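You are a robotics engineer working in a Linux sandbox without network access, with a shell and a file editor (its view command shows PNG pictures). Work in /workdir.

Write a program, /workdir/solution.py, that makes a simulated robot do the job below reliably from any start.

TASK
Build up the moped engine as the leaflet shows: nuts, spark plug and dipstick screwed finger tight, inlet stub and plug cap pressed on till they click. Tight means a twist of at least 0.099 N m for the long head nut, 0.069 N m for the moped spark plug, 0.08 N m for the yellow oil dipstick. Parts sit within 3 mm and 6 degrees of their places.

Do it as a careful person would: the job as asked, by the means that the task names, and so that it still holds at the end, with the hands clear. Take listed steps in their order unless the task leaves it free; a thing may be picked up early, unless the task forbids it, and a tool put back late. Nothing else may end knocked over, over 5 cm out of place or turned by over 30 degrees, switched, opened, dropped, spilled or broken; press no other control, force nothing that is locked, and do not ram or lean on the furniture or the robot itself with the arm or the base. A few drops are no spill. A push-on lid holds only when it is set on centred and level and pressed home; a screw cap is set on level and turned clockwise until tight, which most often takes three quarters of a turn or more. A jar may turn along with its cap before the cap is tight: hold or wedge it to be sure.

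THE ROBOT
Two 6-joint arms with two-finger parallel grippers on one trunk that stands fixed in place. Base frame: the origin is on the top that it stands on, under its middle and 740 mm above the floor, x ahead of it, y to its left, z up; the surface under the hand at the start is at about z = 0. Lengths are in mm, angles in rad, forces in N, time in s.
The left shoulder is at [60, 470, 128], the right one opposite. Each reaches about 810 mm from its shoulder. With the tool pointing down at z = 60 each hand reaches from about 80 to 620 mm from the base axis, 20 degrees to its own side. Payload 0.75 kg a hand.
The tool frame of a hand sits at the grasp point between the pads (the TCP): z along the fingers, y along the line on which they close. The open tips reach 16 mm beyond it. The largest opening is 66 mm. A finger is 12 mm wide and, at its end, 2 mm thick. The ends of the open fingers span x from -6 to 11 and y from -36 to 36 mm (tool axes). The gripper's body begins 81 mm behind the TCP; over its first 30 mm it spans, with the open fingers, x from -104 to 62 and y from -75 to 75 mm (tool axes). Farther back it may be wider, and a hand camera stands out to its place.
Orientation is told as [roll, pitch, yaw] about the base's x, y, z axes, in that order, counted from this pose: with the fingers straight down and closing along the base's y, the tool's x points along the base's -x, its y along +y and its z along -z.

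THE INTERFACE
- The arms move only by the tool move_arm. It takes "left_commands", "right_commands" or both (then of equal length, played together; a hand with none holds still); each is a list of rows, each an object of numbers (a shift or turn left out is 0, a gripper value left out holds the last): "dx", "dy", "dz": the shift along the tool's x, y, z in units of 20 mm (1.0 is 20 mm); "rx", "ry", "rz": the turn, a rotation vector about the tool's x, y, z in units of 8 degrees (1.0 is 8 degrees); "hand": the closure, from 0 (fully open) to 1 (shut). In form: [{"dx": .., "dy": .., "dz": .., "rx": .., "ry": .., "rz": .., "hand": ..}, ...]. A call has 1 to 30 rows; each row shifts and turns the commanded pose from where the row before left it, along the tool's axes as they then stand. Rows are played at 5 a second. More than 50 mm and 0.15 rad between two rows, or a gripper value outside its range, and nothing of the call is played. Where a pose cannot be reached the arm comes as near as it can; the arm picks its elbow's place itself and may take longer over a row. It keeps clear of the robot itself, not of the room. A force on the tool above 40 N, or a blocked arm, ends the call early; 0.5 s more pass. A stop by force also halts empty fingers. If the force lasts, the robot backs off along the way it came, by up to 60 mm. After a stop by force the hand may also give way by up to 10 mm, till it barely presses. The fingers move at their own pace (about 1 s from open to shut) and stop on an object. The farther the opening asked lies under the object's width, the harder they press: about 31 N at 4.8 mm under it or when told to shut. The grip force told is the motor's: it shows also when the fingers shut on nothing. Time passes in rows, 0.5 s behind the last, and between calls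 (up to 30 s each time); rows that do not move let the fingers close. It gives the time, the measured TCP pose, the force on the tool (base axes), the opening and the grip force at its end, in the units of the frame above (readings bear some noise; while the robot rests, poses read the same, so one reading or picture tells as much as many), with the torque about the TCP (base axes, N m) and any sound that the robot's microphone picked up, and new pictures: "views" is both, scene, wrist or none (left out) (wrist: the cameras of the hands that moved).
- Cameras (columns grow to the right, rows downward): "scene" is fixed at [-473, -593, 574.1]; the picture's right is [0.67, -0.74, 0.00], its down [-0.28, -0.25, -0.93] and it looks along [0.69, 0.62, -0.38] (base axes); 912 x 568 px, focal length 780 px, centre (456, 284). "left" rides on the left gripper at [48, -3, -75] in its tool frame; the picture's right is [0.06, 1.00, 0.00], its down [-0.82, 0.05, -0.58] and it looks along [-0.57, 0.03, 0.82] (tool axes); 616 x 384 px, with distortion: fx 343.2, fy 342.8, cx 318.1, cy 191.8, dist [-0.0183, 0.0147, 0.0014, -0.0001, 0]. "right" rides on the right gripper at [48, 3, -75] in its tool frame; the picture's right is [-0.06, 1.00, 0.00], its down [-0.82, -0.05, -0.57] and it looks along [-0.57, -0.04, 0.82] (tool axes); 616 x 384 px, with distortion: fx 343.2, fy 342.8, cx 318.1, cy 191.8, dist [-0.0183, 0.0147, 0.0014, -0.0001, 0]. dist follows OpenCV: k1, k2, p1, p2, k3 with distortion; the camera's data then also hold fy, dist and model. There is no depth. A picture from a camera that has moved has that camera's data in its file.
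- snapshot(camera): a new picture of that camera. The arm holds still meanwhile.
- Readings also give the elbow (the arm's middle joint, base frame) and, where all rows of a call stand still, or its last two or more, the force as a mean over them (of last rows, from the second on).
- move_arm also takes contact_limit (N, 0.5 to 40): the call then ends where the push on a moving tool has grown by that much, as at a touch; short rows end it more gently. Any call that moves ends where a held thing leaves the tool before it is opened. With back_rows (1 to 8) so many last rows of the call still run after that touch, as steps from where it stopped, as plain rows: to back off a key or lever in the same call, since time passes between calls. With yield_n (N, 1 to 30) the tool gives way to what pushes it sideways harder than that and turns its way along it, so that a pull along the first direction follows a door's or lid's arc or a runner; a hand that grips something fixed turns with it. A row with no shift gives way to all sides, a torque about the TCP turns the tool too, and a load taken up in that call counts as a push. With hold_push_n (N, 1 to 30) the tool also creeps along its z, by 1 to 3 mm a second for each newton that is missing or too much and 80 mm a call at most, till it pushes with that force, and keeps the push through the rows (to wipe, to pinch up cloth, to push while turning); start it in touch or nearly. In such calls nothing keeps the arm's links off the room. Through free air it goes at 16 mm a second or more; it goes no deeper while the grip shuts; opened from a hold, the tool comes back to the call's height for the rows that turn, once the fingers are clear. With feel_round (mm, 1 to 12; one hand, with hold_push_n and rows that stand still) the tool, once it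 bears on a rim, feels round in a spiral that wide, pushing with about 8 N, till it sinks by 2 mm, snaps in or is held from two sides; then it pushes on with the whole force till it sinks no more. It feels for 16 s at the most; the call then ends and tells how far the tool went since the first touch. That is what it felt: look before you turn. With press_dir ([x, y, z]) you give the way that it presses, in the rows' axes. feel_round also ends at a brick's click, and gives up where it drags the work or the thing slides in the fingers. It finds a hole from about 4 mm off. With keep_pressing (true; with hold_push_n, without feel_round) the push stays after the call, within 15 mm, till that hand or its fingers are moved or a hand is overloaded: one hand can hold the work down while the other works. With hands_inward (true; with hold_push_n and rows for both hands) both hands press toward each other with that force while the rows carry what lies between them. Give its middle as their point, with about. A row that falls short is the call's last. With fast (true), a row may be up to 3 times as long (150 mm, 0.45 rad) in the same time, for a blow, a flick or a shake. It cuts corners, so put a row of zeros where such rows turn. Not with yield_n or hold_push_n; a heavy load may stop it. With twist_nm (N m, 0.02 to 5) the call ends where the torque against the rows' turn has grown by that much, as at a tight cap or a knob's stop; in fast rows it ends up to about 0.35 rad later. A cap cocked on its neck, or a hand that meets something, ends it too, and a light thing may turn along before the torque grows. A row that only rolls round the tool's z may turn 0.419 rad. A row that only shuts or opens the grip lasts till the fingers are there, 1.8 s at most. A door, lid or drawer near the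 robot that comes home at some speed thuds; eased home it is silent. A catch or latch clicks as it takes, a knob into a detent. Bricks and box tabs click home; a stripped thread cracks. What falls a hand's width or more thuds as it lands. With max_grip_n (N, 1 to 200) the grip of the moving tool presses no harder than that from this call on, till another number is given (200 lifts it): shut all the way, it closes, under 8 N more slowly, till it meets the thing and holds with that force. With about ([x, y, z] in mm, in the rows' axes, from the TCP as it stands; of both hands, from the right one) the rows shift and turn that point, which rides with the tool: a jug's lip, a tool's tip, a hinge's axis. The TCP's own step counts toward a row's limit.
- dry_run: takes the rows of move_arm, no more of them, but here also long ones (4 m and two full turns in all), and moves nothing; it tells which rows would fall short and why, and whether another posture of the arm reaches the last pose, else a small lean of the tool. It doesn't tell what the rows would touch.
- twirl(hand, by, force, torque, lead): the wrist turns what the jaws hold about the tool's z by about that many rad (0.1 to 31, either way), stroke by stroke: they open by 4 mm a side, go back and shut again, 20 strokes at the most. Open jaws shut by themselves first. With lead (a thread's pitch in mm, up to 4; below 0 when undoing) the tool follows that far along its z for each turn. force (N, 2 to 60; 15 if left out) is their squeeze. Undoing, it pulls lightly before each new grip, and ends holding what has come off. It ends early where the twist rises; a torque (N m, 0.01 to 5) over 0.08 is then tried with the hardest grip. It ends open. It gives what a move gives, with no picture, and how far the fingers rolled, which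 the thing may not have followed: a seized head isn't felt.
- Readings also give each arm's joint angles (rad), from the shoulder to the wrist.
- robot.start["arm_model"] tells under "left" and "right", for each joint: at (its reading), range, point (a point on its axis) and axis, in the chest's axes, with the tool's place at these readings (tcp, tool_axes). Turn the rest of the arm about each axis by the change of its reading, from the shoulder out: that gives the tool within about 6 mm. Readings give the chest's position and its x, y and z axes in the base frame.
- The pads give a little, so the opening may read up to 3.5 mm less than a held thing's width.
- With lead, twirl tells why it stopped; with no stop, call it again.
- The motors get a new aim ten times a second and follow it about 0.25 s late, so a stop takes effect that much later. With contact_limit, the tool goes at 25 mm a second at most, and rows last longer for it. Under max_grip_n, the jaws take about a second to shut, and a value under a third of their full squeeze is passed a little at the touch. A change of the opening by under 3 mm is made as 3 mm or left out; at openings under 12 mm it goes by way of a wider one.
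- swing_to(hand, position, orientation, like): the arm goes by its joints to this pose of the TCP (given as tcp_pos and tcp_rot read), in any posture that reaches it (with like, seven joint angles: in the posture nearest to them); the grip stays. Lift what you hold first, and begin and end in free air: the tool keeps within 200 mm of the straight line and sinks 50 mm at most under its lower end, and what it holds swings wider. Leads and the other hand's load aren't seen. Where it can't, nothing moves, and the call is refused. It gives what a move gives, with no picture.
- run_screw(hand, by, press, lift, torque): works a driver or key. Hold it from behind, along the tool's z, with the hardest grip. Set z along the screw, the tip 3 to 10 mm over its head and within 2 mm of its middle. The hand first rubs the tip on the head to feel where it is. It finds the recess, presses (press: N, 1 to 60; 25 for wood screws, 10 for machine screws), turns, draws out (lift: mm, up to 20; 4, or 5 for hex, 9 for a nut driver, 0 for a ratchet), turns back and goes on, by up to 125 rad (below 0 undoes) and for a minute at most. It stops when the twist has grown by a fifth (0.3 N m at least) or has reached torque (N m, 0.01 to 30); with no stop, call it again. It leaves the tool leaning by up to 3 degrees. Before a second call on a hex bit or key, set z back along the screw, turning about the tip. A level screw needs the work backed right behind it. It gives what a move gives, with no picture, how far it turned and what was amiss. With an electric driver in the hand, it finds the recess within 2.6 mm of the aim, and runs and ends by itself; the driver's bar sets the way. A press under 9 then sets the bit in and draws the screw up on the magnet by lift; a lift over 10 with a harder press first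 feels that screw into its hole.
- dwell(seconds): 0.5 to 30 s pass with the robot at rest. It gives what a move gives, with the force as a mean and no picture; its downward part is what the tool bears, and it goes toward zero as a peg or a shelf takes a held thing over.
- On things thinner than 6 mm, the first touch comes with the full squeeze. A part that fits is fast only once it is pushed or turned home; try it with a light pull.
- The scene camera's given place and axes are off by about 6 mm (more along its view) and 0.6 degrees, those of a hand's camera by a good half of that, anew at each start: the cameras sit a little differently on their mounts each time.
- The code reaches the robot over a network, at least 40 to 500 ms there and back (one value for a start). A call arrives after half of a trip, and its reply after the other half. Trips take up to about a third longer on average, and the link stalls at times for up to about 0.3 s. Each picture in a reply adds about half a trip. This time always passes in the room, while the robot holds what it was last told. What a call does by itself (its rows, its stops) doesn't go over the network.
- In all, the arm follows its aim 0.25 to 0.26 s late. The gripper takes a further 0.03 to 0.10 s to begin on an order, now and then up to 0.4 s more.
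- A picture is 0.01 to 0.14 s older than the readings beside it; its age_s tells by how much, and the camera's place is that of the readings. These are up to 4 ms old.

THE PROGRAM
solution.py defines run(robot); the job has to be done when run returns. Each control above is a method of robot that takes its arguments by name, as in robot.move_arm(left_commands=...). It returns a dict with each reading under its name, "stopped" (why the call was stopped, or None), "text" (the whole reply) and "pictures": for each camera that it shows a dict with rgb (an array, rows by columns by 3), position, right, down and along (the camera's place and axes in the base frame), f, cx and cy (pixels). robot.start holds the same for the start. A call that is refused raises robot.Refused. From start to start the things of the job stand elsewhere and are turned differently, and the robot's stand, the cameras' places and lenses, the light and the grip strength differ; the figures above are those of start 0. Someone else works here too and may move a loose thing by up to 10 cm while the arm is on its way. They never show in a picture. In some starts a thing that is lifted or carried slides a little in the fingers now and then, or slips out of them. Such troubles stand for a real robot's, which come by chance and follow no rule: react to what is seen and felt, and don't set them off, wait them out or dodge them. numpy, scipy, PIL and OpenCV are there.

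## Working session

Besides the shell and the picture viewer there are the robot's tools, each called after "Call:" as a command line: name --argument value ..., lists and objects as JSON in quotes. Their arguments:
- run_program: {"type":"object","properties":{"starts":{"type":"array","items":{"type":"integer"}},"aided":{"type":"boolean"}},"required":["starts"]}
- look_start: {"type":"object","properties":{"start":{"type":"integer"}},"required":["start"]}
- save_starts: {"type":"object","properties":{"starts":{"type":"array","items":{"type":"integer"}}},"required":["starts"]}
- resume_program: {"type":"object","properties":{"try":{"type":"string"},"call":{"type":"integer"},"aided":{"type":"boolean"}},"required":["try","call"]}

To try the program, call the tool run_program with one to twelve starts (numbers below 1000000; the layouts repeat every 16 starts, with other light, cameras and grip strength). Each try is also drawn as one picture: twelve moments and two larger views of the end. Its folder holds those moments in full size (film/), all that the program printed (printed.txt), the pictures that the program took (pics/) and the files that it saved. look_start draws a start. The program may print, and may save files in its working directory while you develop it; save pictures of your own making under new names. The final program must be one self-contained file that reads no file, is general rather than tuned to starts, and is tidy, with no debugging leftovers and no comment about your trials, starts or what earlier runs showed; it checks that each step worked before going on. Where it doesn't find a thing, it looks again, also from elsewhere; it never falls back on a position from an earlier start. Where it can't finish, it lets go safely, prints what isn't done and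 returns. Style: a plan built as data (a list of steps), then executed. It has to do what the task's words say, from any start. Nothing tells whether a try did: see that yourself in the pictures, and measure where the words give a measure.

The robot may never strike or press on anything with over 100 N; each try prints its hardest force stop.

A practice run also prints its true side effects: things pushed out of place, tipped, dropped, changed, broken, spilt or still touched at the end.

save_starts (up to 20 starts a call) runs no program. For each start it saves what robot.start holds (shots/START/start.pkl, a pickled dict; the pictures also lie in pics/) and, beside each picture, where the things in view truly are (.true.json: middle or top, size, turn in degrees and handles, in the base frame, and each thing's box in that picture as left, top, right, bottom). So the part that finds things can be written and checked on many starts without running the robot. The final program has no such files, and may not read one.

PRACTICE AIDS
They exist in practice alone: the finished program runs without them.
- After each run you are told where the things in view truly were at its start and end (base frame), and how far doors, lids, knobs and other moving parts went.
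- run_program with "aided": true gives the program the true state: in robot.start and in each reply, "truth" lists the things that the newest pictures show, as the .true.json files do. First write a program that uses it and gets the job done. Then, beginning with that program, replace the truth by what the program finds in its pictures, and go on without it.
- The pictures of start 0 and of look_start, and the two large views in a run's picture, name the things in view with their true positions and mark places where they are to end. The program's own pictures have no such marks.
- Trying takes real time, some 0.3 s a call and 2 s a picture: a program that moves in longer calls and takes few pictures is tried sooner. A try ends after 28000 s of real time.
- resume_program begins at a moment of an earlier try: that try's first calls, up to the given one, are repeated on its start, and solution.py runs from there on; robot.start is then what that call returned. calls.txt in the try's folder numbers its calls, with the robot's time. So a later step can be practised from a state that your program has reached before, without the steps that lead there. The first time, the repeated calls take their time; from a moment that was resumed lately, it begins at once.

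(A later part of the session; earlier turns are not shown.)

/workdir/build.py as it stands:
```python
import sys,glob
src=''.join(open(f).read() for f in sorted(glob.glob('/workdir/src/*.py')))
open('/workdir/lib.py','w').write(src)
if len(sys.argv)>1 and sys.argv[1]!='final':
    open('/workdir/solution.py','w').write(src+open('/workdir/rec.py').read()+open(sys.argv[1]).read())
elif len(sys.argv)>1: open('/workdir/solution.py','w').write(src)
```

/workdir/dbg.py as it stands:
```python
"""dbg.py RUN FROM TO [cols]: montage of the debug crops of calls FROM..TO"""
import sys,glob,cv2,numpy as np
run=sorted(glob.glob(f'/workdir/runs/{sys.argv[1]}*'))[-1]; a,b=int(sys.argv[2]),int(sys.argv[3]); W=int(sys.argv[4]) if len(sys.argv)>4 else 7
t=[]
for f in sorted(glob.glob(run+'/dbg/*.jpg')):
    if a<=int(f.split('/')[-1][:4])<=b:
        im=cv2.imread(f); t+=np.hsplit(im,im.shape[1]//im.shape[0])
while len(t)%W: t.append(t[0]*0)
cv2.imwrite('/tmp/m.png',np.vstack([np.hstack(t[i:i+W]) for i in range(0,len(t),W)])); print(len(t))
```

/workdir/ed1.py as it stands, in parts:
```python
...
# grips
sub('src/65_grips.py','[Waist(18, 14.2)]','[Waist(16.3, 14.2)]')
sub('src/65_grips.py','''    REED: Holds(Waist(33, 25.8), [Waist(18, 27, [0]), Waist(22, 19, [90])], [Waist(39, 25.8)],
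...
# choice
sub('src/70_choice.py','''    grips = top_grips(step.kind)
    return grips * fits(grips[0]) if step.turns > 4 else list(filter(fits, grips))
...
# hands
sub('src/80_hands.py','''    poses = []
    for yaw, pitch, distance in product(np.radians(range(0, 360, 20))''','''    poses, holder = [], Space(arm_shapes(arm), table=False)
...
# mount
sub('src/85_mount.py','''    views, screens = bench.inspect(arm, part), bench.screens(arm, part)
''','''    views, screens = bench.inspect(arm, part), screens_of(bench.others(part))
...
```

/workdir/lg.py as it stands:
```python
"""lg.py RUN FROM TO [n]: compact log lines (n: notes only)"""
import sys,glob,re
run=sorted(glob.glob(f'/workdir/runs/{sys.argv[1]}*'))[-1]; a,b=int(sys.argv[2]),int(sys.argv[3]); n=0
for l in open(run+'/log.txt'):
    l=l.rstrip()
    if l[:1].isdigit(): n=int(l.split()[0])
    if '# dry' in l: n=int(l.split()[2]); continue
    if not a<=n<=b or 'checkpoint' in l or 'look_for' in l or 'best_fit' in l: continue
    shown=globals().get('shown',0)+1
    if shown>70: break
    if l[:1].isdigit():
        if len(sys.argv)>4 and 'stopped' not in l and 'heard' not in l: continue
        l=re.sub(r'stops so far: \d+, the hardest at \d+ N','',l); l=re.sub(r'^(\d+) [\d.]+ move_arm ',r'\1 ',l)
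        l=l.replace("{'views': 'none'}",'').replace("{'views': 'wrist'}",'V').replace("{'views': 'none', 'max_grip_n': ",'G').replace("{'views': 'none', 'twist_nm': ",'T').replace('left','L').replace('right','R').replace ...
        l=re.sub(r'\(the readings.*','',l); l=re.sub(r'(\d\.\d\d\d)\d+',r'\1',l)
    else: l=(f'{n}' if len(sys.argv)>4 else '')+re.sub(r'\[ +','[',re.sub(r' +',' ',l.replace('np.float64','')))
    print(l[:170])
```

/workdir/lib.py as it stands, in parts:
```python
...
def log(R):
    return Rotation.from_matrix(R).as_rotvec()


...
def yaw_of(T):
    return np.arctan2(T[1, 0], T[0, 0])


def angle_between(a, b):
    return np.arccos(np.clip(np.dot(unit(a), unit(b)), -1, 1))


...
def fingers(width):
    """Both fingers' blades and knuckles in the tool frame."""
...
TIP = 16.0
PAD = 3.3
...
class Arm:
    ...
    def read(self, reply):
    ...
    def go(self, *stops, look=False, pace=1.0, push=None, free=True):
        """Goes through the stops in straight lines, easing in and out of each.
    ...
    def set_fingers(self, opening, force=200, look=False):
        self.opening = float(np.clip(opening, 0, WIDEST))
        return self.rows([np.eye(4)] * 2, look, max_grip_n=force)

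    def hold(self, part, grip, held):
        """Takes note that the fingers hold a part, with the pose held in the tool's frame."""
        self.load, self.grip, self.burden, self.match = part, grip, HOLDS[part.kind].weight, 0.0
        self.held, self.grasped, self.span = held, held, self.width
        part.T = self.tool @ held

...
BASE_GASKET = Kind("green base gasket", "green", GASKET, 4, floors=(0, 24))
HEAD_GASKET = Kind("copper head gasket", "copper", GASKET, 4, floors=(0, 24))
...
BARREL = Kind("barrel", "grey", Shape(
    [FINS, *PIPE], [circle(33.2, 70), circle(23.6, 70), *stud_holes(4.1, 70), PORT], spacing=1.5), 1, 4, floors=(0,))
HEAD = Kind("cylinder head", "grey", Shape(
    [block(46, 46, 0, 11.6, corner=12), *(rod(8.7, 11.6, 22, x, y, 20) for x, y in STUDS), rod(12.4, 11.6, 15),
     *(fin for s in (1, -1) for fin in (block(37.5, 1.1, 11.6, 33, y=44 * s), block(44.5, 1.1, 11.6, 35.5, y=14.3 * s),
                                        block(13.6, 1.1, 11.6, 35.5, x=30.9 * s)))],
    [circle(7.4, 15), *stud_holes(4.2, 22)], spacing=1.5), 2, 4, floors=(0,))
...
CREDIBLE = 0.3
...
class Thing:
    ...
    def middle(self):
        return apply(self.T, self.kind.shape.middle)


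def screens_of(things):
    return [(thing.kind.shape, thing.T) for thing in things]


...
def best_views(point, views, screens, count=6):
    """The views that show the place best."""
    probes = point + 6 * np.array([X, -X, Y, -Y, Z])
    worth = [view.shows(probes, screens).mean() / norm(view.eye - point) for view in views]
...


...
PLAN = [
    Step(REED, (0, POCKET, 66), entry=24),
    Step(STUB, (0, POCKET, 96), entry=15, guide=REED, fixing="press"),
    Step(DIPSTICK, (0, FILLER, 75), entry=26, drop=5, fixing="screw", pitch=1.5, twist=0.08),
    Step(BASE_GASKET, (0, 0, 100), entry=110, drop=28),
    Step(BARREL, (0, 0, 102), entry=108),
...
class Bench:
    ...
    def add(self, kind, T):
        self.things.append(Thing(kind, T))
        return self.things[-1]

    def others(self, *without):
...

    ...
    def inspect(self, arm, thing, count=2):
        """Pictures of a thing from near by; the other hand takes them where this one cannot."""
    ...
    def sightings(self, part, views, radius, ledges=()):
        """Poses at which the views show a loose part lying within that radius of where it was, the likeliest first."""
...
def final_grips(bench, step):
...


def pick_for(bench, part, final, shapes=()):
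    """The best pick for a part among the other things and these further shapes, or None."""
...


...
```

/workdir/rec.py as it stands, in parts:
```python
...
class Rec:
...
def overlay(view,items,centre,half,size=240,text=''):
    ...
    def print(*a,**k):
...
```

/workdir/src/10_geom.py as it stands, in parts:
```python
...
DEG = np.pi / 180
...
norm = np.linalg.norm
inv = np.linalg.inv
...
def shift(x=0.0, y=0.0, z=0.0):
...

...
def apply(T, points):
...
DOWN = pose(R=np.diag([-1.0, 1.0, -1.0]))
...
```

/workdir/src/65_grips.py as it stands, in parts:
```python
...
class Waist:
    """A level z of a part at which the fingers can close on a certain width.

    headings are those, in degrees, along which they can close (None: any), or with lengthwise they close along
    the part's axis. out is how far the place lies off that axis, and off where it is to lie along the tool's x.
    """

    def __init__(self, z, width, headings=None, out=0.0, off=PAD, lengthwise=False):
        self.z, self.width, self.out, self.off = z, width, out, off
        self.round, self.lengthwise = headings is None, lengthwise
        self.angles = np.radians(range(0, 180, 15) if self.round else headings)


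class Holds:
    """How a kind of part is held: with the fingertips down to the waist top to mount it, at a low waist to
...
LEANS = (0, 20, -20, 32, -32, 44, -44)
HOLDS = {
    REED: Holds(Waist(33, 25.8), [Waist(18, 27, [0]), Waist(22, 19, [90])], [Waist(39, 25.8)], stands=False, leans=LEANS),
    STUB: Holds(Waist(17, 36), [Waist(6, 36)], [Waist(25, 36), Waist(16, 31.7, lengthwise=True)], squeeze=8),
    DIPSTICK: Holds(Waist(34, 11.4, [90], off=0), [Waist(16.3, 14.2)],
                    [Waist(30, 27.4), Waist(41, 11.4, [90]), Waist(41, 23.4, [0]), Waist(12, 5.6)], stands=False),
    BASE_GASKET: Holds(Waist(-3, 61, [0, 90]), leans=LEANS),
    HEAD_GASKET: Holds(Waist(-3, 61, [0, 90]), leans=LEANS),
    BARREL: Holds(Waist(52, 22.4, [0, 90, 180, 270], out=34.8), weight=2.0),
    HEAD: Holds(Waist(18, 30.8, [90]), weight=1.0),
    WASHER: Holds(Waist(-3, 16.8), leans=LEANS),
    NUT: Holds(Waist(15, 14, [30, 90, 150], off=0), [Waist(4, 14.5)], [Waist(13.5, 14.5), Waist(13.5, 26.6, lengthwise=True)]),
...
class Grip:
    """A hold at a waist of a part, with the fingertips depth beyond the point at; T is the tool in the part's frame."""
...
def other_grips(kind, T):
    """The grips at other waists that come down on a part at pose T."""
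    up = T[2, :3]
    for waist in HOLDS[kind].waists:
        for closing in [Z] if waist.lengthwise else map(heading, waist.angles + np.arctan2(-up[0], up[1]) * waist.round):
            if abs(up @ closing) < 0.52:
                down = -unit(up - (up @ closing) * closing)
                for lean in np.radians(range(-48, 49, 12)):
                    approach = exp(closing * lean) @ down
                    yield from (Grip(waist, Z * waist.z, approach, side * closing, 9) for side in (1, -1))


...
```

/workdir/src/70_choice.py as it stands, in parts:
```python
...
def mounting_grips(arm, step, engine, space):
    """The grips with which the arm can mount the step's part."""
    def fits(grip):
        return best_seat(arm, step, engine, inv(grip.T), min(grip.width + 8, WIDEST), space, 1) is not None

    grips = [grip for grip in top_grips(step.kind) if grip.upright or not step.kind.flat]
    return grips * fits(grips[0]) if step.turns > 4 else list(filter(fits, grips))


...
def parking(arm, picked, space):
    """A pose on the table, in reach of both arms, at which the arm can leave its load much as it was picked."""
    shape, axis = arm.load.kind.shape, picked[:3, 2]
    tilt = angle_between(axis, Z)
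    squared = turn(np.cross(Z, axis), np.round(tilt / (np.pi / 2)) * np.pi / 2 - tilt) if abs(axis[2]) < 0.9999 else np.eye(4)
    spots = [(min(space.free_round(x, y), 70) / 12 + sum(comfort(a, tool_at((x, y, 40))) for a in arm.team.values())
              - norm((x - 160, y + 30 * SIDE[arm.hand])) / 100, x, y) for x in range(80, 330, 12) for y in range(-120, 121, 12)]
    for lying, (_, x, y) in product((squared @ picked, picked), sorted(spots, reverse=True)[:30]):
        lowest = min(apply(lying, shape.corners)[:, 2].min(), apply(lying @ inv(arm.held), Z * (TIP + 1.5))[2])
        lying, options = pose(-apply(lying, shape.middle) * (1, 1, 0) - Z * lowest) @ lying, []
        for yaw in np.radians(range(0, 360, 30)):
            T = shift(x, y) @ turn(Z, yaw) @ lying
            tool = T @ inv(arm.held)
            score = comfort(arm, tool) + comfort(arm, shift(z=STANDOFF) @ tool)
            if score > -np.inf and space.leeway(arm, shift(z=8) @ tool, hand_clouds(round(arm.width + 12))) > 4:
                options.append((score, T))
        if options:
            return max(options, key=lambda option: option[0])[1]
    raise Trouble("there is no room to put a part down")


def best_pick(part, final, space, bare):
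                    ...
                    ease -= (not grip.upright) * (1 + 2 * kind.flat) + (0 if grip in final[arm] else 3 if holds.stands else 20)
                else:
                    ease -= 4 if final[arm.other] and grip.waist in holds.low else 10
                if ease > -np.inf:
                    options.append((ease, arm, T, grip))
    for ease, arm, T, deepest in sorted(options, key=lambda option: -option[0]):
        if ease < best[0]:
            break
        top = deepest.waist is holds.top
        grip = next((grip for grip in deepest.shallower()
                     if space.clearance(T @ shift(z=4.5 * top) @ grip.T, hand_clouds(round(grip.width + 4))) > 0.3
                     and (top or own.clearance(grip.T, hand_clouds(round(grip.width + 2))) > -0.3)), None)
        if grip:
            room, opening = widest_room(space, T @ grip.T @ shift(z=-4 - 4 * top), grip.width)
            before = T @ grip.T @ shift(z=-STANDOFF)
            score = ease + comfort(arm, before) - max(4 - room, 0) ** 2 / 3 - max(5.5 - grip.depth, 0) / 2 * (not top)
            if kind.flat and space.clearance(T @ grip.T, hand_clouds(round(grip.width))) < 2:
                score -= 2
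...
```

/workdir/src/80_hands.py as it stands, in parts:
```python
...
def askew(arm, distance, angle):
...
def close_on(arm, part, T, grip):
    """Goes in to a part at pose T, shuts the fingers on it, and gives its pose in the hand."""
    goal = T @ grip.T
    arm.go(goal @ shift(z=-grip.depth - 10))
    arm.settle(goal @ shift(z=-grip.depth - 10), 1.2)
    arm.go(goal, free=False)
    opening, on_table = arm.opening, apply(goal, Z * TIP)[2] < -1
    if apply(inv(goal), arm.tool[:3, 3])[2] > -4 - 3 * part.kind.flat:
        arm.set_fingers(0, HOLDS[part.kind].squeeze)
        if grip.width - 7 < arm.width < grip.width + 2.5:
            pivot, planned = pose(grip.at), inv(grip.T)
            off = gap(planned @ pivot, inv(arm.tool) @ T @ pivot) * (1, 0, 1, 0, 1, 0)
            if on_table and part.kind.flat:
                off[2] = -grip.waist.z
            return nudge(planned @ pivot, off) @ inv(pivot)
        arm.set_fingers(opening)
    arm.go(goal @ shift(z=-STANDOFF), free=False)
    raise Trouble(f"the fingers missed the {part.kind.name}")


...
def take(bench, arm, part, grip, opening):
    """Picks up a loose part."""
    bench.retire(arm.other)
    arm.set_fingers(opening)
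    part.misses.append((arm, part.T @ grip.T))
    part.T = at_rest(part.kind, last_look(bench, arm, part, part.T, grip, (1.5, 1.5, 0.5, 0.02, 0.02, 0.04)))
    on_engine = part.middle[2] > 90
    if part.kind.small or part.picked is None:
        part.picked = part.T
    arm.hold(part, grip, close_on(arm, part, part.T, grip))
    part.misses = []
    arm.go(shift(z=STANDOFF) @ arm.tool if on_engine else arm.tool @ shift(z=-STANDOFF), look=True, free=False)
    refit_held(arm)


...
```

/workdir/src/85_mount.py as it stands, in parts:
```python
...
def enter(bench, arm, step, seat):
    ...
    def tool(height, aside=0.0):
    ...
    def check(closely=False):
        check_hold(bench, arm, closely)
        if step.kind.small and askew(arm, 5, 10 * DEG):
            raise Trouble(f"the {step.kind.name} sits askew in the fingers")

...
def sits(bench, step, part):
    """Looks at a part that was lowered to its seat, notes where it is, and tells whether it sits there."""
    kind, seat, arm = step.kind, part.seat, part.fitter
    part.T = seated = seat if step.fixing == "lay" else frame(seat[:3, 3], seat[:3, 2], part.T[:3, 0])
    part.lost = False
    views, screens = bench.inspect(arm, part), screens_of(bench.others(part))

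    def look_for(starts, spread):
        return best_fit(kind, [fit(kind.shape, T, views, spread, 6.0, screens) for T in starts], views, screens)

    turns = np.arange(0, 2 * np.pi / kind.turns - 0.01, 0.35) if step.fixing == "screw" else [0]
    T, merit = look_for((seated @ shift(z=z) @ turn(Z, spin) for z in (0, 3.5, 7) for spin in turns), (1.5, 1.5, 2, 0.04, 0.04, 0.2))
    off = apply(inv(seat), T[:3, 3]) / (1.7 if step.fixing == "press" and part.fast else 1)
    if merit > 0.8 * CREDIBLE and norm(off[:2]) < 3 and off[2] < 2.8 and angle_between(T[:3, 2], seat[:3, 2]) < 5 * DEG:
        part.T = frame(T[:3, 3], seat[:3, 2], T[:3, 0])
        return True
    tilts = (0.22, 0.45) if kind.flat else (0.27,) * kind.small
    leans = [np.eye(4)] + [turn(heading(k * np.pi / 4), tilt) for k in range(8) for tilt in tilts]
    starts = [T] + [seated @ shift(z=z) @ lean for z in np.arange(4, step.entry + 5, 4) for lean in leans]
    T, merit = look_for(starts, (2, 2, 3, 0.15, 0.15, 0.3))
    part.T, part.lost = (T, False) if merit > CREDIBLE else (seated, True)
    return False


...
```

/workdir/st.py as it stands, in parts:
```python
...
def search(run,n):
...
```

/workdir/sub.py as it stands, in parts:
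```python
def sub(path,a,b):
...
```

```bash
cd /workdir && cat rec.py | head -150; for s in 18 20; do grep -n "Trouble\|FAILED" runs/038_start$s/printed.txt | head -8 | cut -c1-200; done
```

```text
# ---- development only
import pickle, time, traceback, os, sys
np.set_printoptions(suppress=True,linewidth=200,precision=2)
class Rec:
    def __init__(s,robot,n=0):
        s.r=robot; s.start=robot.start; s.Refused=robot.Refused; s.last=robot.start; s.n=n; s.f=open('log.txt','w'); s.small=open('log.pkl','wb'); s.truths=[]; s.since=0
    def __getattr__(s,name):
        def f(**kw):
            s.n+=1
            r=getattr(s.r,name)(**kw); s.last=r
            if name!='dry_run': pickle.dump((s.n,name,kw,{k:v for k,v in r.items() if k!='pictures'}),s.small); s.small.flush()
            if r.get('pictures'): s.truths+=[(s.n,t['name'],t['centre']) for t in r.get('truth') or () if t.get('centre') is not None]
            if name=='dry_run':
                if 'short' in r['text']: print('  # dry',s.n,r['text'][:200],file=s.f,flush=True)
                return r
            if name=='snapshot': print(s.n,name,kw,file=s.f,flush=True); return r
            std=('clock','left_','right_','chest','left joints','right joints')
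            extra=[l for l in r['text'].split('\n') if l.strip() and not l.startswith(std)]
            h='left' if 'left_commands' in kw or kw.get('hand')=='left' or kw.get('camera')=='left' else 'right'
            opts={k:v for k,v in kw.items() if not k.endswith('commands') and k not in('position','orientation')}
            print(s.n,r['clock'],name,h,len(kw.get(h+'_commands',())),opts,r[h+'_tcp_pos'],r[h+'_ft_force'],r[h+'_wrist_torque'],r[h+'_gripper_width'],r[h+'_gripper_force'],r['stopped'] or '',*extra,file=s.f,flush=True)
            return r
        return f
REC=None
def note(*a):
    if REC: print('  #',*a,file=REC.f,flush=True)
def shared():
    d={'K'+k.name:k for k in globals().values() if isinstance(k,Kind)}
    for k,h in HOLDS.items():
        for i,w in enumerate([h.top,*h.waists]): d[f'W{k.name}{i}']=w
    d.update({'S'+k.name:k.shape for k in list(d.values()) if isinstance(k,Kind)})
    d.update({f'P{i}':p for i,p in enumerate(PLAN)})
    d['robot']=REC
    return d
def dump(obj,path):
    ids={id(v):k for k,v in shared().items() if v is not None}
    class P(pickle.Pickler):
        def persistent_id(s,o): return ids.get(id(o))
        def reducer_override(s,o):
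            if isinstance(o,type) and o.__module__==Arm.__module__ and o.__name__ in globals(): return eval,("__import__('builtins')._G['%s']"%o.__name__,)
            return NotImplemented
    with open(path,'wb') as f: P(f).dump(obj)
def undump(path):
    import builtins; builtins._G=globals(); d=shared()
    class U(pickle.Unpickler):
        def persistent_load(s,k): return d.get(k)
    return U(open(path,'rb')).load()
def checkpoint(bench,tag):
    os.makedirs('ck',exist_ok=True); dump(bench,f'ck/{REC.n}.pkl'); note('checkpoint',REC.n,tag)
    with open('ck/list.txt','a') as f: print(REC.n,tag,file=f)
def overlay(view,items,centre,half,size=240,text=''):
    uv=view.project(centre); sc=size/2/max(half*view.f/max(view.depth(centre),20),25)
    M=np.array([[sc,0,size/2-sc*uv[0]],[0,sc,size/2-sc*uv[1]]]); im=(255*(cv2.warpAffine(view.rgb,M,(size,size),flags=cv2.INTER_CUBIC)/255.)**.7).astype(np.uint8)
    for shape,T,screens,col in items:
        for p in Edges(shape,T,view,screens).uv[::2]@M[:,:2].T+M[:,2]: cv2.circle(im,(int(p[0]*16),int(p[1]*16)),6,col,-1,cv2.LINE_AA,4)
    im=im[::-1,::-1].copy(); cv2.putText(im,text,(2,12),0,.42,(0,255,0)); return im
_fit,_find,_busy,_count=fit,find,[0],[0]
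def shot(shape,T,views,screens,text,extra=None):
    os.makedirs('dbg',exist_ok=True); _count[0]+=1
    pts=apply(T,shape.points); c=(pts.min(0)+pts.max(0))/2; half=np.ptp(shape.points,axis=0).max()*0.62+6
    ims=[overlay(v,[(shape,T,screens,(255,0,255))],c,half,text=f'{REC.n} {text}' if i==0 else '') for i,v in enumerate(views[-3:])]
    if ims: cv2.imwrite(f'dbg/{REC.n:04d}_{_count[0]:03d}.jpg',np.hstack(ims)[:,:,::-1])
    if extra and os.path.exists('/workdir/KEEP'): dump(extra,f'dbg/{REC.n:04d}_{_count[0]:03d}.pkl')
def fit(shape,T,views,spread,reach=4.0,screens=(),axes=np.eye(3),pivot=None):
    r=_fit(shape,T,views,spread,reach,screens,axes,pivot)
    who=sys._getframe(1).f_code.co_name
    if REC and not _busy[0] and who not in('find_leaflet','<genexpr>','<listcomp>','__init__'):
        p=pose(shape.middle if pivot is None else pivot); d=gap(T@p,r[0]@p)
        note('fit',who,'moved',d[:3].round(1),(d[3:]/DEG).round(1),f'q{r[1]:.2f} n{r[2]:.0f}'); shot(shape,r[0],views,screens,f'{who} {r[1]:.2f}',(shape,T,views,spread,reach,screens,axes,pivot))
    return r
def find(*a,**k):
    _busy[0]+=1
    try: return _find(*a,**k)
    finally: _busy[0]-=1
if 'refit_held' in globals():
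    _refit_held=refit_held
    def refit_held(arm,*a,**k):
        before=arm.held; _busy[0]+=1
        try: q=_refit_held(arm,*a,**k)
        finally: _busy[0]-=1
        p=pose(arm.grip.at); d=gap(before@p,arm.held@p); e=gap(inv(arm.grip.T)@p,arm.held@p); v=arm.view.in_hand()
        note('held moved',d[:3].round(1),(d[3:]/DEG).round(1),'off plan',e[:3].round(1),(e[3:]/DEG).round(1),f'q{q:.2f}'); shot(arm.load.kind.shape,arm.held,[v],(),f'held {q:.2f}',(arm.load.kind.shape,before,[v]))
        return q
    _witness=witness; _differs=differs; _seen=[]
    def differs(arm,held,*a):
        if sys._getframe(1).f_code.co_name=='witness': L=sys._getframe(1).f_locals; _seen.append((held,L['merit'],L['tool'],L['views'],L['screens'],arm.held))
        return _differs(arm,held,*a)
    def witness(b,arm):
        g0=arm.grasped; _busy[0]+=1; _seen.clear()
        try: _witness(b,arm)
        finally: _busy[0]-=1
        if not _seen: note('witness NOTHING'); return
        held,q,tool,got,scr,before=_seen[0]
        p=pose(arm.grip.at); e=gap(inv(arm.grip.T)@p,held@p); d=gap(before@p,held@p)
        note('witness',[int(norm(v.eye-arm.load.middle)) for v in got],'sees',d[:3].round(1),(d[3:]/DEG).round(1),'off plan',e[:3].round(1),(e[3:]/DEG).round(1),f'q{q:.2f}','ADOPTED'*(arm.grasped is not g0))
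        shot(arm.load.kind.shape,tool@held,got,scr,f'witness {q:.2f}',(arm.load.kind.shape,tool@before,got,scr))
def wrapfn(name,after):
    f=globals()[name]
    def g(*a,**k):
        try: r=f(*a,**k)
        except Trouble as e:
            note(name,'TROUBLE',e); raise
        after(r,*a,**k); return r
    globals()[name]=g
def _where(arm,seat): return apply(inv(seat),arm.load.T[:3,3]).round(1)
if 'sits' in globals():
    wrapfn('bring',lambda r,b,step,part: checkpoint(b,'brought '+step.kind.name))
    wrapfn('enter',lambda r,b,arm,step,seat: note('entered',_where(arm,seat)-Z*step.entry))
    def _sat(r,b,step,part):
        seat=part.seat if part.seat is not None else b.engine.T@step.seat
        note('sits',r,apply(inv(seat),part.T[:3,3]).round(1),part.lost)
    wrapfn('sits',_sat)
    _max_fit=[]
    def _done(r,b,step): print(f'{step.kind.name.split()[-1]}@{REC.n}',end=' '); checkpoint(b,'mounted '+step.kind.name)
    wrapfn('carry_out',_done)
    _sightings=Bench.sightings
    def sightings(b,part,views,radius,ledges=()):
        t=time.time(); r=_sightings(b,part,views,radius,ledges)
        if not REC: return r
        note('sight',part.kind.name,len(views),round(radius),part.middle.round(),'->',[(apply(T,part.kind.shape.middle).round().tolist(),round(angle_between(T[:3,2],Z)/DEG)) for T in r[:3]],f'{time.time()-t:.0f}s',*(['TRUE',truly(part.kind)] if REC.truths else []))
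        T=r[0] if r else part.T
        if views: shot(part.kind.shape,T,best_views(apply(T,part.kind.shape.middle),views,())[::-1] or views,screens_of(b.others(part)),f'sight {len(r)}')
        if part.lost and os.path.exists('/workdir/KEEP'): dump((b.things,b.things.index(part),views[-12:],radius,ledges,truly(part.kind)),f'dbg/{REC.n:04d}_search.pkl')
        return r
    Bench.sightings=sightings
    def truly(kind):
        word={CAP:'plug cap',PLUG:'spark plug',HEAD:'cylinder head',BASE_GASKET:'green',HEAD_GASKET:'copper',NUT:'nut'}.get(kind,kind.name.split()[0])
        out=[]
        for n,name,c in reversed(REC.truths):
            if n>=REC.since and word in name and all(norm(np.subtract(c,o))>3 for o in out): out.append([round(x) for x in c])
        return out
    _inspect=Bench.inspect
    def inspect(b,arm,thing,*a,**k):
        b.last_views=v=_inspect(b,arm,thing,*a,**k); return v
    Bench.inspect=inspect
    wrapfn('sits',lambda r,b,step,part: shot(part.kind.shape,part.T,b.last_views,screens_of(b.others(part)),f'sits {r}'))
    _pick_for=pick_for
    def pick_for(b,part,final,shapes=()):
        t=time.time(); p=_pick_for(b,part,final,shapes)
        note('pick',part.kind.name,part.middle.round(),p and (round(p[0],1),p[1].hand,'z',p[2].waist.z,'d',p[2].depth,'open',p[3],'tilt',round(angle_between((p[4]@p[2].T)[:3,2],-Z)/DEG)),f'{time.time()-t:.1f}s'); return p
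    _print=print
    def print(*a,**k):
        if REC and 'file' not in k and a and str(a[0]).startswith('Trouble'): note(*a); a=(f'[{REC.n}]',*a)
        _print(*a,**k)
def begin(robot,make):
    """the bench, fresh or from the checkpoint named in /workdir/RESUME"""
    global REC
    if robot.start['clock']>0.5:
1:block@68 <85 [92] Trouble: the inlet stub is not fast.
2:[100] Trouble: the fingers missed the inlet stub.
3:[105] Trouble: the inlet stub is not fast.
4:[113] Trouble: the fingers missed the inlet stub.
5:[118] Trouble: the inlet stub is not fast.
6:[126] Trouble: the fingers missed the inlet stub.
7:[131] Trouble: the inlet stub is not fast.
8:[139] Trouble: the fingers missed the inlet stub.
1:<44 [97] Trouble: the reed block does not sit on its seat.
2:<113 [168] Trouble: the reed block does not sit on its seat.
3:block@232 <246 [252] Trouble: the inlet stub is not fast.
4:[260] Trouble: the fingers missed the inlet stub.
5:[264] Trouble: the inlet stub does not sit on its seat.
6:[357] Trouble: the inlet stub is not to be found.
7:[364] Trouble: the inlet stub is not fast.
8:[375] Trouble: the fingers missed the inlet stub.
```

```bash
cd /workdir && sed -n 150,200p rec.py; python3 lg.py 038_start18 85 106 | cut -c1-170 | head -40; python3 lg.py 038_start20 246 265 | cut -c1-170 | head -40; python3 dbg.py 038_start18 86 93 2
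```

```text
    if robot.start['clock']>0.5:
        path=open('/workdir/RESUME').read().strip(); REC=Rec(robot,int(os.path.basename(path)[:-4])); bench=undump(path)
        for t in bench.things:
            for k,v in (('lost',False),('seat',None),('picked',t.T),('fitter',None),('guided',False),('misses',[]),('fast',False)): t.__dict__.setdefault(k,v)
        for a in bench.arms.values():
            a.read(robot.start); a.__dict__.setdefault('heard',''); a.__dict__.setdefault('span',a.width)
        bench.__dict__.setdefault('random',np.random.default_rng(0))
        for a in bench.arms.values():
            if a.grip: a.grip.upright=a.grip.T[2,2]<-0.99
        return bench,True
    REC=Rec(robot); return make(REC),False
85 253.6 swing_to R 0 {'hand': 'R'} [312.1 -14.0 172.5] [3.9 6.4 1.3] [0.0 0.0 -0.02] 43.5 0.0
 # DROP inlet stub [307. -13. 153.]
87 R 14  [268.1 -398.1 293.5] [0.7 1.4 -0.2] [0.0 -0.02 -0.06] 43.5 0.1
89 L 20 V [305.4 23.9 187.7] [0.0 -0.5 1.7] [-0.01 0.06 0.07] 66.0 0.0
91 L 30  [293.1 34.1 263.1] [1.0 -2.6 0.6] [-0.05 -0.01 0.06] 66.0 0.0
92 L 10 V [292.2 35.6 184.9] [1.0 -2.0 1.8] [0.0 0.06 0.02] 66.0 0.2
 # sits True [-0.5 0.4 -0.1] False
 # Trouble: the inlet stub is not fast.
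93 L 2 G200} [291.4 35.5 184.7] [-0.2 0.9 0.3] [-0.04 0.0 -0.01] 47.9 0.1
95 L 6  [290.8 14.5 156.8] [-2.5 4.1 -1.3] [-0.03 0.01 -0.03] 47.9 0.1
96 L 3  [292.1 11.3 142.2] [-0.8 -0.3 1.6] [0.04 -0.05 -0.05] 47.9 0.1
97 L 3  [291.9 12.4 125.8] [1.3 -4.0 0.4] [0.02 0.0 0.04] 47.9 0.0
98 L 2 G8} [291.8 12.9 125.8] [0.7 -1.6 0.2] [-0.01 0.01 0.05] 0.3 0.1
99 L 2 G200} [291.9 13.3 125.8] [0.0 -0.2 -0.5] [-0.06 -0.04 -0.02] 47.4 0.1
100 L 4  [292.9 12.0 159.6] [1.7 -1.5 -0.1] [0.0 0.04 -0.05] 47.4 0.1
 # Trouble: the fingers missed the inlet stub.
102 L 20 V [278.9 5.4 188.8] [1.8 -5.6 0.7] [0.02 0.0 0.04] 47.4 0.0
104 L 30  [272.4 12.3 197.5] [2.6 -4.8 1.7] [0.08 -0.02 -0.04] 47.4 0.0
105 L 8 V [272.0 13.1 192.3] [1.3 -2.2 1.1] [0.06 0.01 -0.04] 47.4 0.1
 # sits True [1.4 0.1 -1.1] False
 # Trouble: the inlet stub is not fast.
106 L 2 G200} [271.9 13.2 192.2] [1.1 -2.2 0.6] [0.07 0.05 -0.02] 47.4 0.0
246 722.2 swing_to R 0 {'hand': 'R'} [259.7 -7.9 181.3] [-0.8 -1.7 -1.4] [0.06 -0.02 0.01] 43.7 0.1  heard: thud thud
 # DROP inlet stub [260. -4. 161.]
248 R 23  [262.2 -397.0 291.7] [0.3 0.7 -0.5] [0.02 0.02 0.01] 43.7 0.1
250 L 19 V [299.9 37.6 190.4] [0.9 -0.9 1.5] [0.05 0.01 0.01] 36.0 0.0
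252 L 11 V [275.1 16.6 187.3] [-0.9 4.7 -2.1] [-0.01 0.02 0.01] 36.0 0.1
 # sits True [0.7 0.1 1.7] False
 # Trouble: the inlet stub is not fast.
253 L 2 G200} [275.1 15.9 187.0] [0.4 0.2 0.1] [0.02 -0.01 0.02] 48.0 0.1
255 L 30  [291.2 17.5 162.3] [2.0 -4.4 0.6] [-0.01 0.05 0.01] 48.0 0.1
256 L 3  [290.3 17.7 146.7] [2.6 -4.8 0.4] [0.06 -0.02 0.03] 48.0 0.0
257 L 3  [291.0 17.4 132.1] [3.2 -4.0 0.7] [0.05 0.0 0.07] 48.0 0.0
258 L 2 G8} [290.9 17.8 131.9] [1.8 -3.2 1.5] [0.01 0.01 0.02] 0.0 0.1
259 L 2 G200} [290.8 17.9 131.8] [2.1 -3.2 0.0] [-0.02 0.05 0.04] 47.8 0.1
260 L 4  [290.6 18.0 162.6] [-1.6 3.9 -1.6] [-0.03 -0.05 0.0] 47.8 0.0
 # Trouble: the fingers missed the inlet stub.
262 L 9 V [294.3 36.1 190.8] [2.0 -2.9 0.6] [0.04 -0.01 0.01] 47.8 0.1
264 L 29 V [270.8 19.0 187.2] [-0.3 -0.1 0.5] [-0.05 -0.01 0.07] 47.8 0.0
 # sits False [2.2 -1.9 8.4] False
 # Trouble: the inlet stub does not sit on its seat.
 # pick inlet stub [297. 27. 121.] ((-10.0), 'left', 'z', 6, 'd', 9, 'open', 48, 'tilt', 0) 1.0s
8
```

View /tmp/m.png

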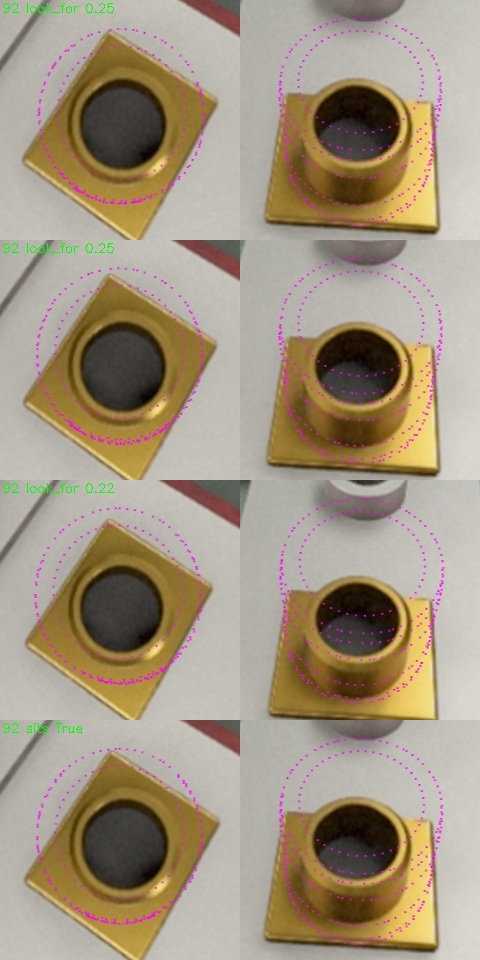

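```bash
cd /workdir && cat > an60.py <<'E'
import glob,re,collections
D=collections.defaultdict(list)
for f in sorted(glob.glob('runs/03[3578]_start*/log.txt')):
    L=open(f).read().split('\n'); qs=[]; pend=None
    for i,l in enumerate(L):
        if '# fit look_for' in l: qs.append(float(re.search(r'q([\d.]+) n',l).group(1)))
        elif '# sits True' in l:
            nxt=next((m for m in L[i+1:i+4] if 'checkpoint' in m or 'Trouble' in m),'')
            name=nxt.split('mounted ')[-1] if 'mounted' in nxt else 'T '+nxt.split('Trouble:')[-1]
            if qs: D[name].append(max(qs))
            qs=[]
        elif not l.startswith('  #'): qs=[]
for k,v in D.items(): print(k,len(v),sorted(v)[:12],max(v))
E
python3 an60.py | cut -c1-200
```

```text
reed block 17 [0.55, 0.57, 0.62, 0.63, 0.64, 0.64, 0.65, 0.66, 0.66, 0.66, 0.66, 0.67] 0.69
inlet stub 14 [0.55, 0.55, 0.56, 0.56, 0.59, 0.6, 0.6, 0.61, 0.62, 0.63, 0.63, 0.64] 0.68
T  the inlet stub is not fast. 10 [0.24, 0.25, 0.25, 0.25, 0.25, 0.26, 0.28, 0.28, 0.28, 0.63] 0.63
dipstick 9 [0.52, 0.52, 0.53, 0.54, 0.54, 0.55, 0.56, 0.58, 0.59] 0.59
green base gasket 10 [0.58, 0.62, 0.63, 0.64, 0.66, 0.66, 0.68, 0.68, 0.68, 0.71] 0.71
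barrel 11 [0.64, 0.64, 0.65, 0.68, 0.68, 0.71, 0.71, 0.73, 0.74, 0.74, 0.75] 0.75
copper head gasket 8 [0.63, 0.65, 0.66, 0.69, 0.7, 0.7, 0.72, 0.75] 0.75
cylinder head 8 [0.61, 0.65, 0.65, 0.66, 0.66, 0.66, 0.66, 0.68] 0.68
washer 24 [0.58, 0.59, 0.61, 0.65, 0.66, 0.66, 0.68, 0.68, 0.7, 0.7, 0.7, 0.72] 0.76
head nut 9 [0.62, 0.64, 0.65, 0.67, 0.67, 0.72, 0.73, 0.76, 0.79] 0.79
spark plug 2 [0.63, 0.65] 0.65
plug cap 4 [0.63, 0.67, 0.68, 0.69] 0.69
T  the head nut is not fast. 3 [0.3, 0.32, 0.42] 0.42
```

```bash
cd /workdir && cat > ed4.py <<'E'
from sub import *
# 1 parking
sub('src/70_choice.py','''    for lying, (_, x, y) in product((squared @ picked, picked), sorted(spots, reverse=True)[:30]):
        lowest = min(apply(lying, shape.corners)[:, 2].min(), apply(lying @ inv(arm.held), Z * (TIP + 1.5))[2])
''','''    corners = np.r_[shape.corners, apply(inv(arm.held) @ shift(z=1.5), np.concatenate(fingers(arm.width + 10)))]
    for lying, (_, x, y) in product((squared @ picked, picked, DOWN @ arm.held), sorted(spots, reverse=True)[:30]):
        lowest = apply(lying, corners)[:, 2].min()
''')
sub('src/70_choice.py','if grip.upright or not step.kind.flat]','if grip.upright or not HOLDS[step.kind].stands]')
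sub('src/70_choice.py','''        top = deepest.waist is holds.top
''','''        top = deepest.waist is holds.top or kind.flat
''')
# 2 sits
sub('src/85_mount.py','''    part.lost = False
    views, screens = bench.inspect(arm, part), screens_of(bench.others(part))
''','''    part.lost, needed = False, CREDIBLE * (0.8 if part.guided else 1.5)
    views, screens = bench.inspect(arm, part), screens_of(bench.others(part))
''')
sub('src/85_mount.py','if merit > 0.8 * CREDIBLE and norm(off[:2]) < 3','if merit > needed and norm(off[:2]) < 3')
sub('src/85_mount.py','if merit > CREDIBLE else (seated, True)','if merit > max(needed, CREDIBLE) else (seated, True)')
sub('src/85_mount.py','''    arm.hold(part, grip, close_on(arm, part, part.T, grip))
    return arm
''','''    part.guided = False
    arm.hold(part, grip, close_on(arm, part, part.T, grip))
    part.guided = True
    return arm
''')
# 3
sub('src/85_mount.py','askew(arm, 5, 10 * DEG):','askew(arm, 5, (22 if step.kind.flat else 10) * DEG):')
# 4
sub('src/65_grips.py','''out is how far the place lies off that axis, and off where it is to lie along the tool's x.
    """

    def __init__(self, z, width, headings=None, out=0.0, off=PAD, lengthwise=False):
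        self.z, self.width, self.out, self.off = z, width, out, off
''','''out is how far the place lies off that axis, off where it is to lie along the tool's x,
    and give how much less than the width the fingers may read.
    """

    def __init__(self, z, width, headings=None, out=0.0, off=PAD, give=7.0, lengthwise=False):
        self.z, self.width, self.out, self.off, self.least = z, width, out, off, max(width - give, 1.8)
''')
sub('src/65_grips.py','[Waist(6, 36)], [Waist(25, 36), Waist(16, 31.7, lengthwise=True)], squeeze=8)','[Waist(6, 36, give=12)],\n                [Waist(25, 36, give=12), Waist(16, 31.7, give=12, lengthwise=True)], squeeze=8)')
sub('src/65_grips.py','[Waist(16.3, 14.2)]','[Waist(17, 14.2, give=13)]')
sub('src/80_hands.py','if grip.width - 7 < arm.width < grip.width + 2.5:','if grip.waist.least < arm.width < grip.width + 2.5:')
# 5
sub('src/65_grips.py','''    BASE_GASKET: Holds(Waist(-3, 61, [0, 90]), leans=LEANS),
    HEAD_GASKET: Holds(Waist(-3, 61, [0, 90]), leans=LEANS),
    BARREL: Holds(Waist(52, 22.4, [0, 90, 180, 270], out=34.8), weight=2.0),
    HEAD: Holds(Waist(18, 30.8, [90]), weight=1.0),
''','''    BASE_GASKET: GASKET_HOLDS,
    HEAD_GASKET: GASKET_HOLDS,
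    BARREL: Holds(Waist(52, 22.4, [0, 90, 180, 270], out=34.8), leans=LEANS[:3], weight=2.0),
    HEAD: Holds(Waist(18, 30.8, [90]), leans=LEANS[:5], weight=1.0),
''')
sub('src/65_grips.py','''HOLDS = {
''','''GASKET_HOLDS = Holds(Waist(-3, 61, [0, 90]), spare=[Waist(1, 7.3, [0, 90, 180, 270], out=26.9)], leans=LEANS)
HOLDS = {
''')
sub('src/65_grips.py','yield from (Grip(waist, Z * waist.z, approach, side * closing, 9) for side in (1, -1))','yield from (Grip(waist, Z * waist.z + waist.out * closing, approach, side * closing, 9) for side in (1, -1))')
sub('src/80_hands.py','''    arm.go(goal, free=False)
    opening, on_table = arm.opening, apply(goal, Z * TIP)[2] < -1
    if apply(inv(goal), arm.tool[:3, 3])[2] > -4 - 3 * part.kind.flat:
        arm.set_fingers(0, HOLDS[part.kind].squeeze)
''','''    opening, on_table = arm.opening, apply(goal, Z * TIP)[2] < -1
    feeling = on_table and not part.kind.small
    for short in (4.5, 3, 1.5, 0) if feeling else (0,):
        arm.go(goal @ shift(z=-short), free=False)
        if arm.wrench[2] > 9:
            break
    if apply(inv(goal), arm.tool[:3, 3])[2] > -4 - 3 * part.kind.flat:
        arm.set_fingers(0, 18 if feeling else HOLDS[part.kind].squeeze)
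''')
E
python3 ed4.py; grep -n "def fingers" -A12 src/*.py | head -30; grep -n "^DOWN\|def tool_at" -A3 src/10_geom.py; cat an45.py | head -40; cat dv.py
```

```text
src/20_view.py:6:def fingers(width):
src/20_view.py-7-    """Both fingers' blades and knuckles in the tool frame."""
src/20_view.py-8-    blade = [(-2, 0, 16.3), (8.8, 0, 16.3), (-2, 1.5, 16.3), (8.8, 1.5, 16.3),
src/20_view.py-9-             (-19, 3.5, -40), (21, 3.5, -40), (-19, 23, -40), (21, 23, -40)]
src/20_view.py-10-    knuckle = [(x, y, z) for z, xs, ys in ((-39, (-19, 21), (3.5, 23)), (-48, (-25, 28), (4, 25.5)), (-58, (-27, 30), (4, 27)),
src/20_view.py-11-                                           (-76, (-19, 20), (5, 28))) for x in xs for y in ys]
src/20_view.py-12-    return [(np.array(part) + (0, width / 2, 0)) * (1, s, 1) for s in (1, -1) for part in (blade, knuckle)]
src/20_view.py-13-
src/20_view.py-14-
src/20_view.py-15-@lru_cache(maxsize=64)
src/20_view.py-16-def finger_shape(width):
src/20_view.py-17-    return Shape([], bulk=fingers(width))
src/20_view.py-18-
93:DOWN = pose(R=np.diag([-1.0, 1.0, -1.0]))
94-
95-
96:def tool_at(p, yaw=0.0, pitch=0.0):
97-    """Fingers down; the camera looks toward the heading yaw, and more steeply down with pitch."""
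98-    return pose(p) @ turn(Z, yaw) @ turn(Y, pitch) @ DOWN
99-
from dv import *
def show(r):
    if r is None: return 'none'
    sc,arm,grip,opening,T=r; return f'{sc:.1f}{arm.hand[0]}z{grip.waist.z}d{grip.depth}l{angle_between(grip.T[:3,2],-Z)/DEG:.0f}a{angle_between(-(T@grip.T)[:3,2],Z)/DEG:.0f}'
for run in ('035_start9','035_start12'):
    b=undump(f'runs/{run}/ck/30.pkl'); part=next(t for t in b.things if t.kind is REED)
    t=time.time(); final=final_grips(b,PLAN[0]); print({a.hand:len(g) for a,g in final.items()},time.time()-t)
    print(run,show(pick_for(b,part,final)))
b.things=[t for t in b.things if t is part or not t.kind.small]
for tilt,spin in [(64,0),(108,0),(76,90),(118,90),(180,0)]:
    for xy in ((130,40),(420,-300)):
        out=[]
        for yaw in range(0,360,45):
            T=turn(Z,yaw*DEG)@turn(X,tilt*DEG)@turn(Z,spin*DEG); T=pose(-apply(T,REED.shape.middle))@T
            part.T=shift(*xy,-apply(T,REED.shape.corners)[:,2].min())@T
            out.append(show(pick_for(b,part,final)))
        print(tilt,spin,xy,' '.join(out),flush=True)
"""offline: lib + rec helpers in one namespace"""
exec(open('/workdir/lib.py').read()+open('/workdir/rec.py').read())
```

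```bash
cd /workdir && python3 build.py && cat > an61.py <<'E'
from st import *
import re
def show(r):
    if r is None: return 'none'
    sc,arm,grip,opening,T=r; return f'{sc:.1f} {arm.hand[0]} z{grip.waist.z} d{grip.depth} lean{angle_between(grip.T[:3,2],-Z)/DEG:.0f} open{opening}'
for s in range(16,24):
    run=f'038_start{s}'; txt=open(f'runs/{run}/printed.txt').read(); seen=set()
    for n,name in re.findall(r'\[(\d+)\] Trouble: no hand can get at the ([a-z ]+)\.',txt):
        n=int(n)
        try: b,part,views,radius,ledges,true=search(run,n)
        except Exception as e: print(run,n,name,'nosearch'); continue
        if part.kind.name!=name: print(run,n,name,'other'); continue
        T=b.sightings(part,views,radius,ledges)
        if not T: print(run,n,name,'nosight'); continue
        part.T,part.lost=T[0],False; key=(name,tuple((part.middle/15).round()))
        if key in seen: continue
        seen.add(key); part.misses=[]
        step=next(p for p in PLAN if p.kind is part.kind); b.things[1].mounted=True
        t=time.time(); print(run,n,name,part.middle.round(),round(angle_between(part.T[:3,2],Z)/DEG),show(pick_for(b,part,final_grips(b,step))),f'{time.time()-t:.0f}s',flush=True)
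E
OMP_NUM_THREADS=1 timeout 560 python3 an61.py 2>&1 | cut -c1-200 | tail -40
```

```text
038_start18 350 green base gasket [223. 217.   1.] 0 none 0s
038_start19 243 reed block [211.  62.  20.] 87 none 1s
038_start19 1034 washer [199.  49.  28.] 68 none 0s
038_start19 2479 plug cap [329. -74.  22.] 90 none 1s
038_start20 1182 washer [303.  81. 186.] 0 none 0s
038_start20 1665 head nut [310. 152. 108.] 0 none 4s
038_start22 647 copper head gasket [388. 202.   7.] 9 -11.3 l z-3 d4 lean20 open66 0s
038_start22 679 cylinder head [323. 245.  18.] 0 -4.3 l z18 d4 lean20 open43 0s
038_start23 645 green base gasket [205. 205.  16.] 12 -10.7 l z1 d9 lean23 open19 0s
038_start23 766 copper head gasket [128. 204.   1.] 0 -12.1 l z1 d4 lean0 open19 0s
```

```bash
cd /workdir && cat > an62.py <<'E'
from st import *
ims=[]
for run,n in (('038_start18',350),('038_start19',243),('038_start19',1034),('038_start19',2479),('038_start20',1182),('038_start20',1665)):
    b,part,views,radius,ledges,true=search(run,n)
    T=b.sightings(part,views,radius,ledges)[0]; part.T=T; part.lost=False
    print(run,n,part.kind.name,'in engine frame',apply(inv(b.engine.T),part.middle).round(),'true',true,'engine',b.engine.T[:3,3].round(),round(yaw_of(b.engine.T)/DEG))
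    v=best_views(part.middle,views,screens_of(b.others(part)))[0]
    ims.append(overlay(v,[(part.kind.shape,T,screens_of(b.others(part)),(255,0,255))],part.middle,90,size=330,text=f'{run} {n}'))
cv2.imwrite('/tmp/m.png',np.vstack([np.hstack(ims[:3]),np.hstack(ims[3:])])[:,:,::-1])
E
OMP_NUM_THREADS=1 timeout 560 python3 an62.py 2>&1 | cut -c1-200 | tail
```

```text
038_start18 350 green base gasket in engine frame [-67. 115.   2.] true [[228, 218, 1]] engine [291. 103.   0.] 1
038_start19 243 reed block in engine frame [-87. -38.  19.] true [[207, 65, 23]] engine [299.  99.   0.] -1
038_start19 1034 washer in engine frame [-99. -53.  28.] true [[225, -272, 22], [225, -232, 22], [115, 25, 2], [269, 113, 193]] engine [299.  99.   0.] -1
038_start19 2479 plug cap in engine frame [  33. -173.   20.] true [[271, -48, 102]] engine [299.  99.   0.] -1
038_start20 1182 washer in engine frame [  9. -26. 186.] true [[304, 78, 187], [267, 133, 197], [323, 76, 197], [225, -272, 22]] engine [294. 105.   0.] 0
038_start20 1665 head nut in engine frame [ 16.  46. 108.] true [] engine [294. 105.   0.] 0
```

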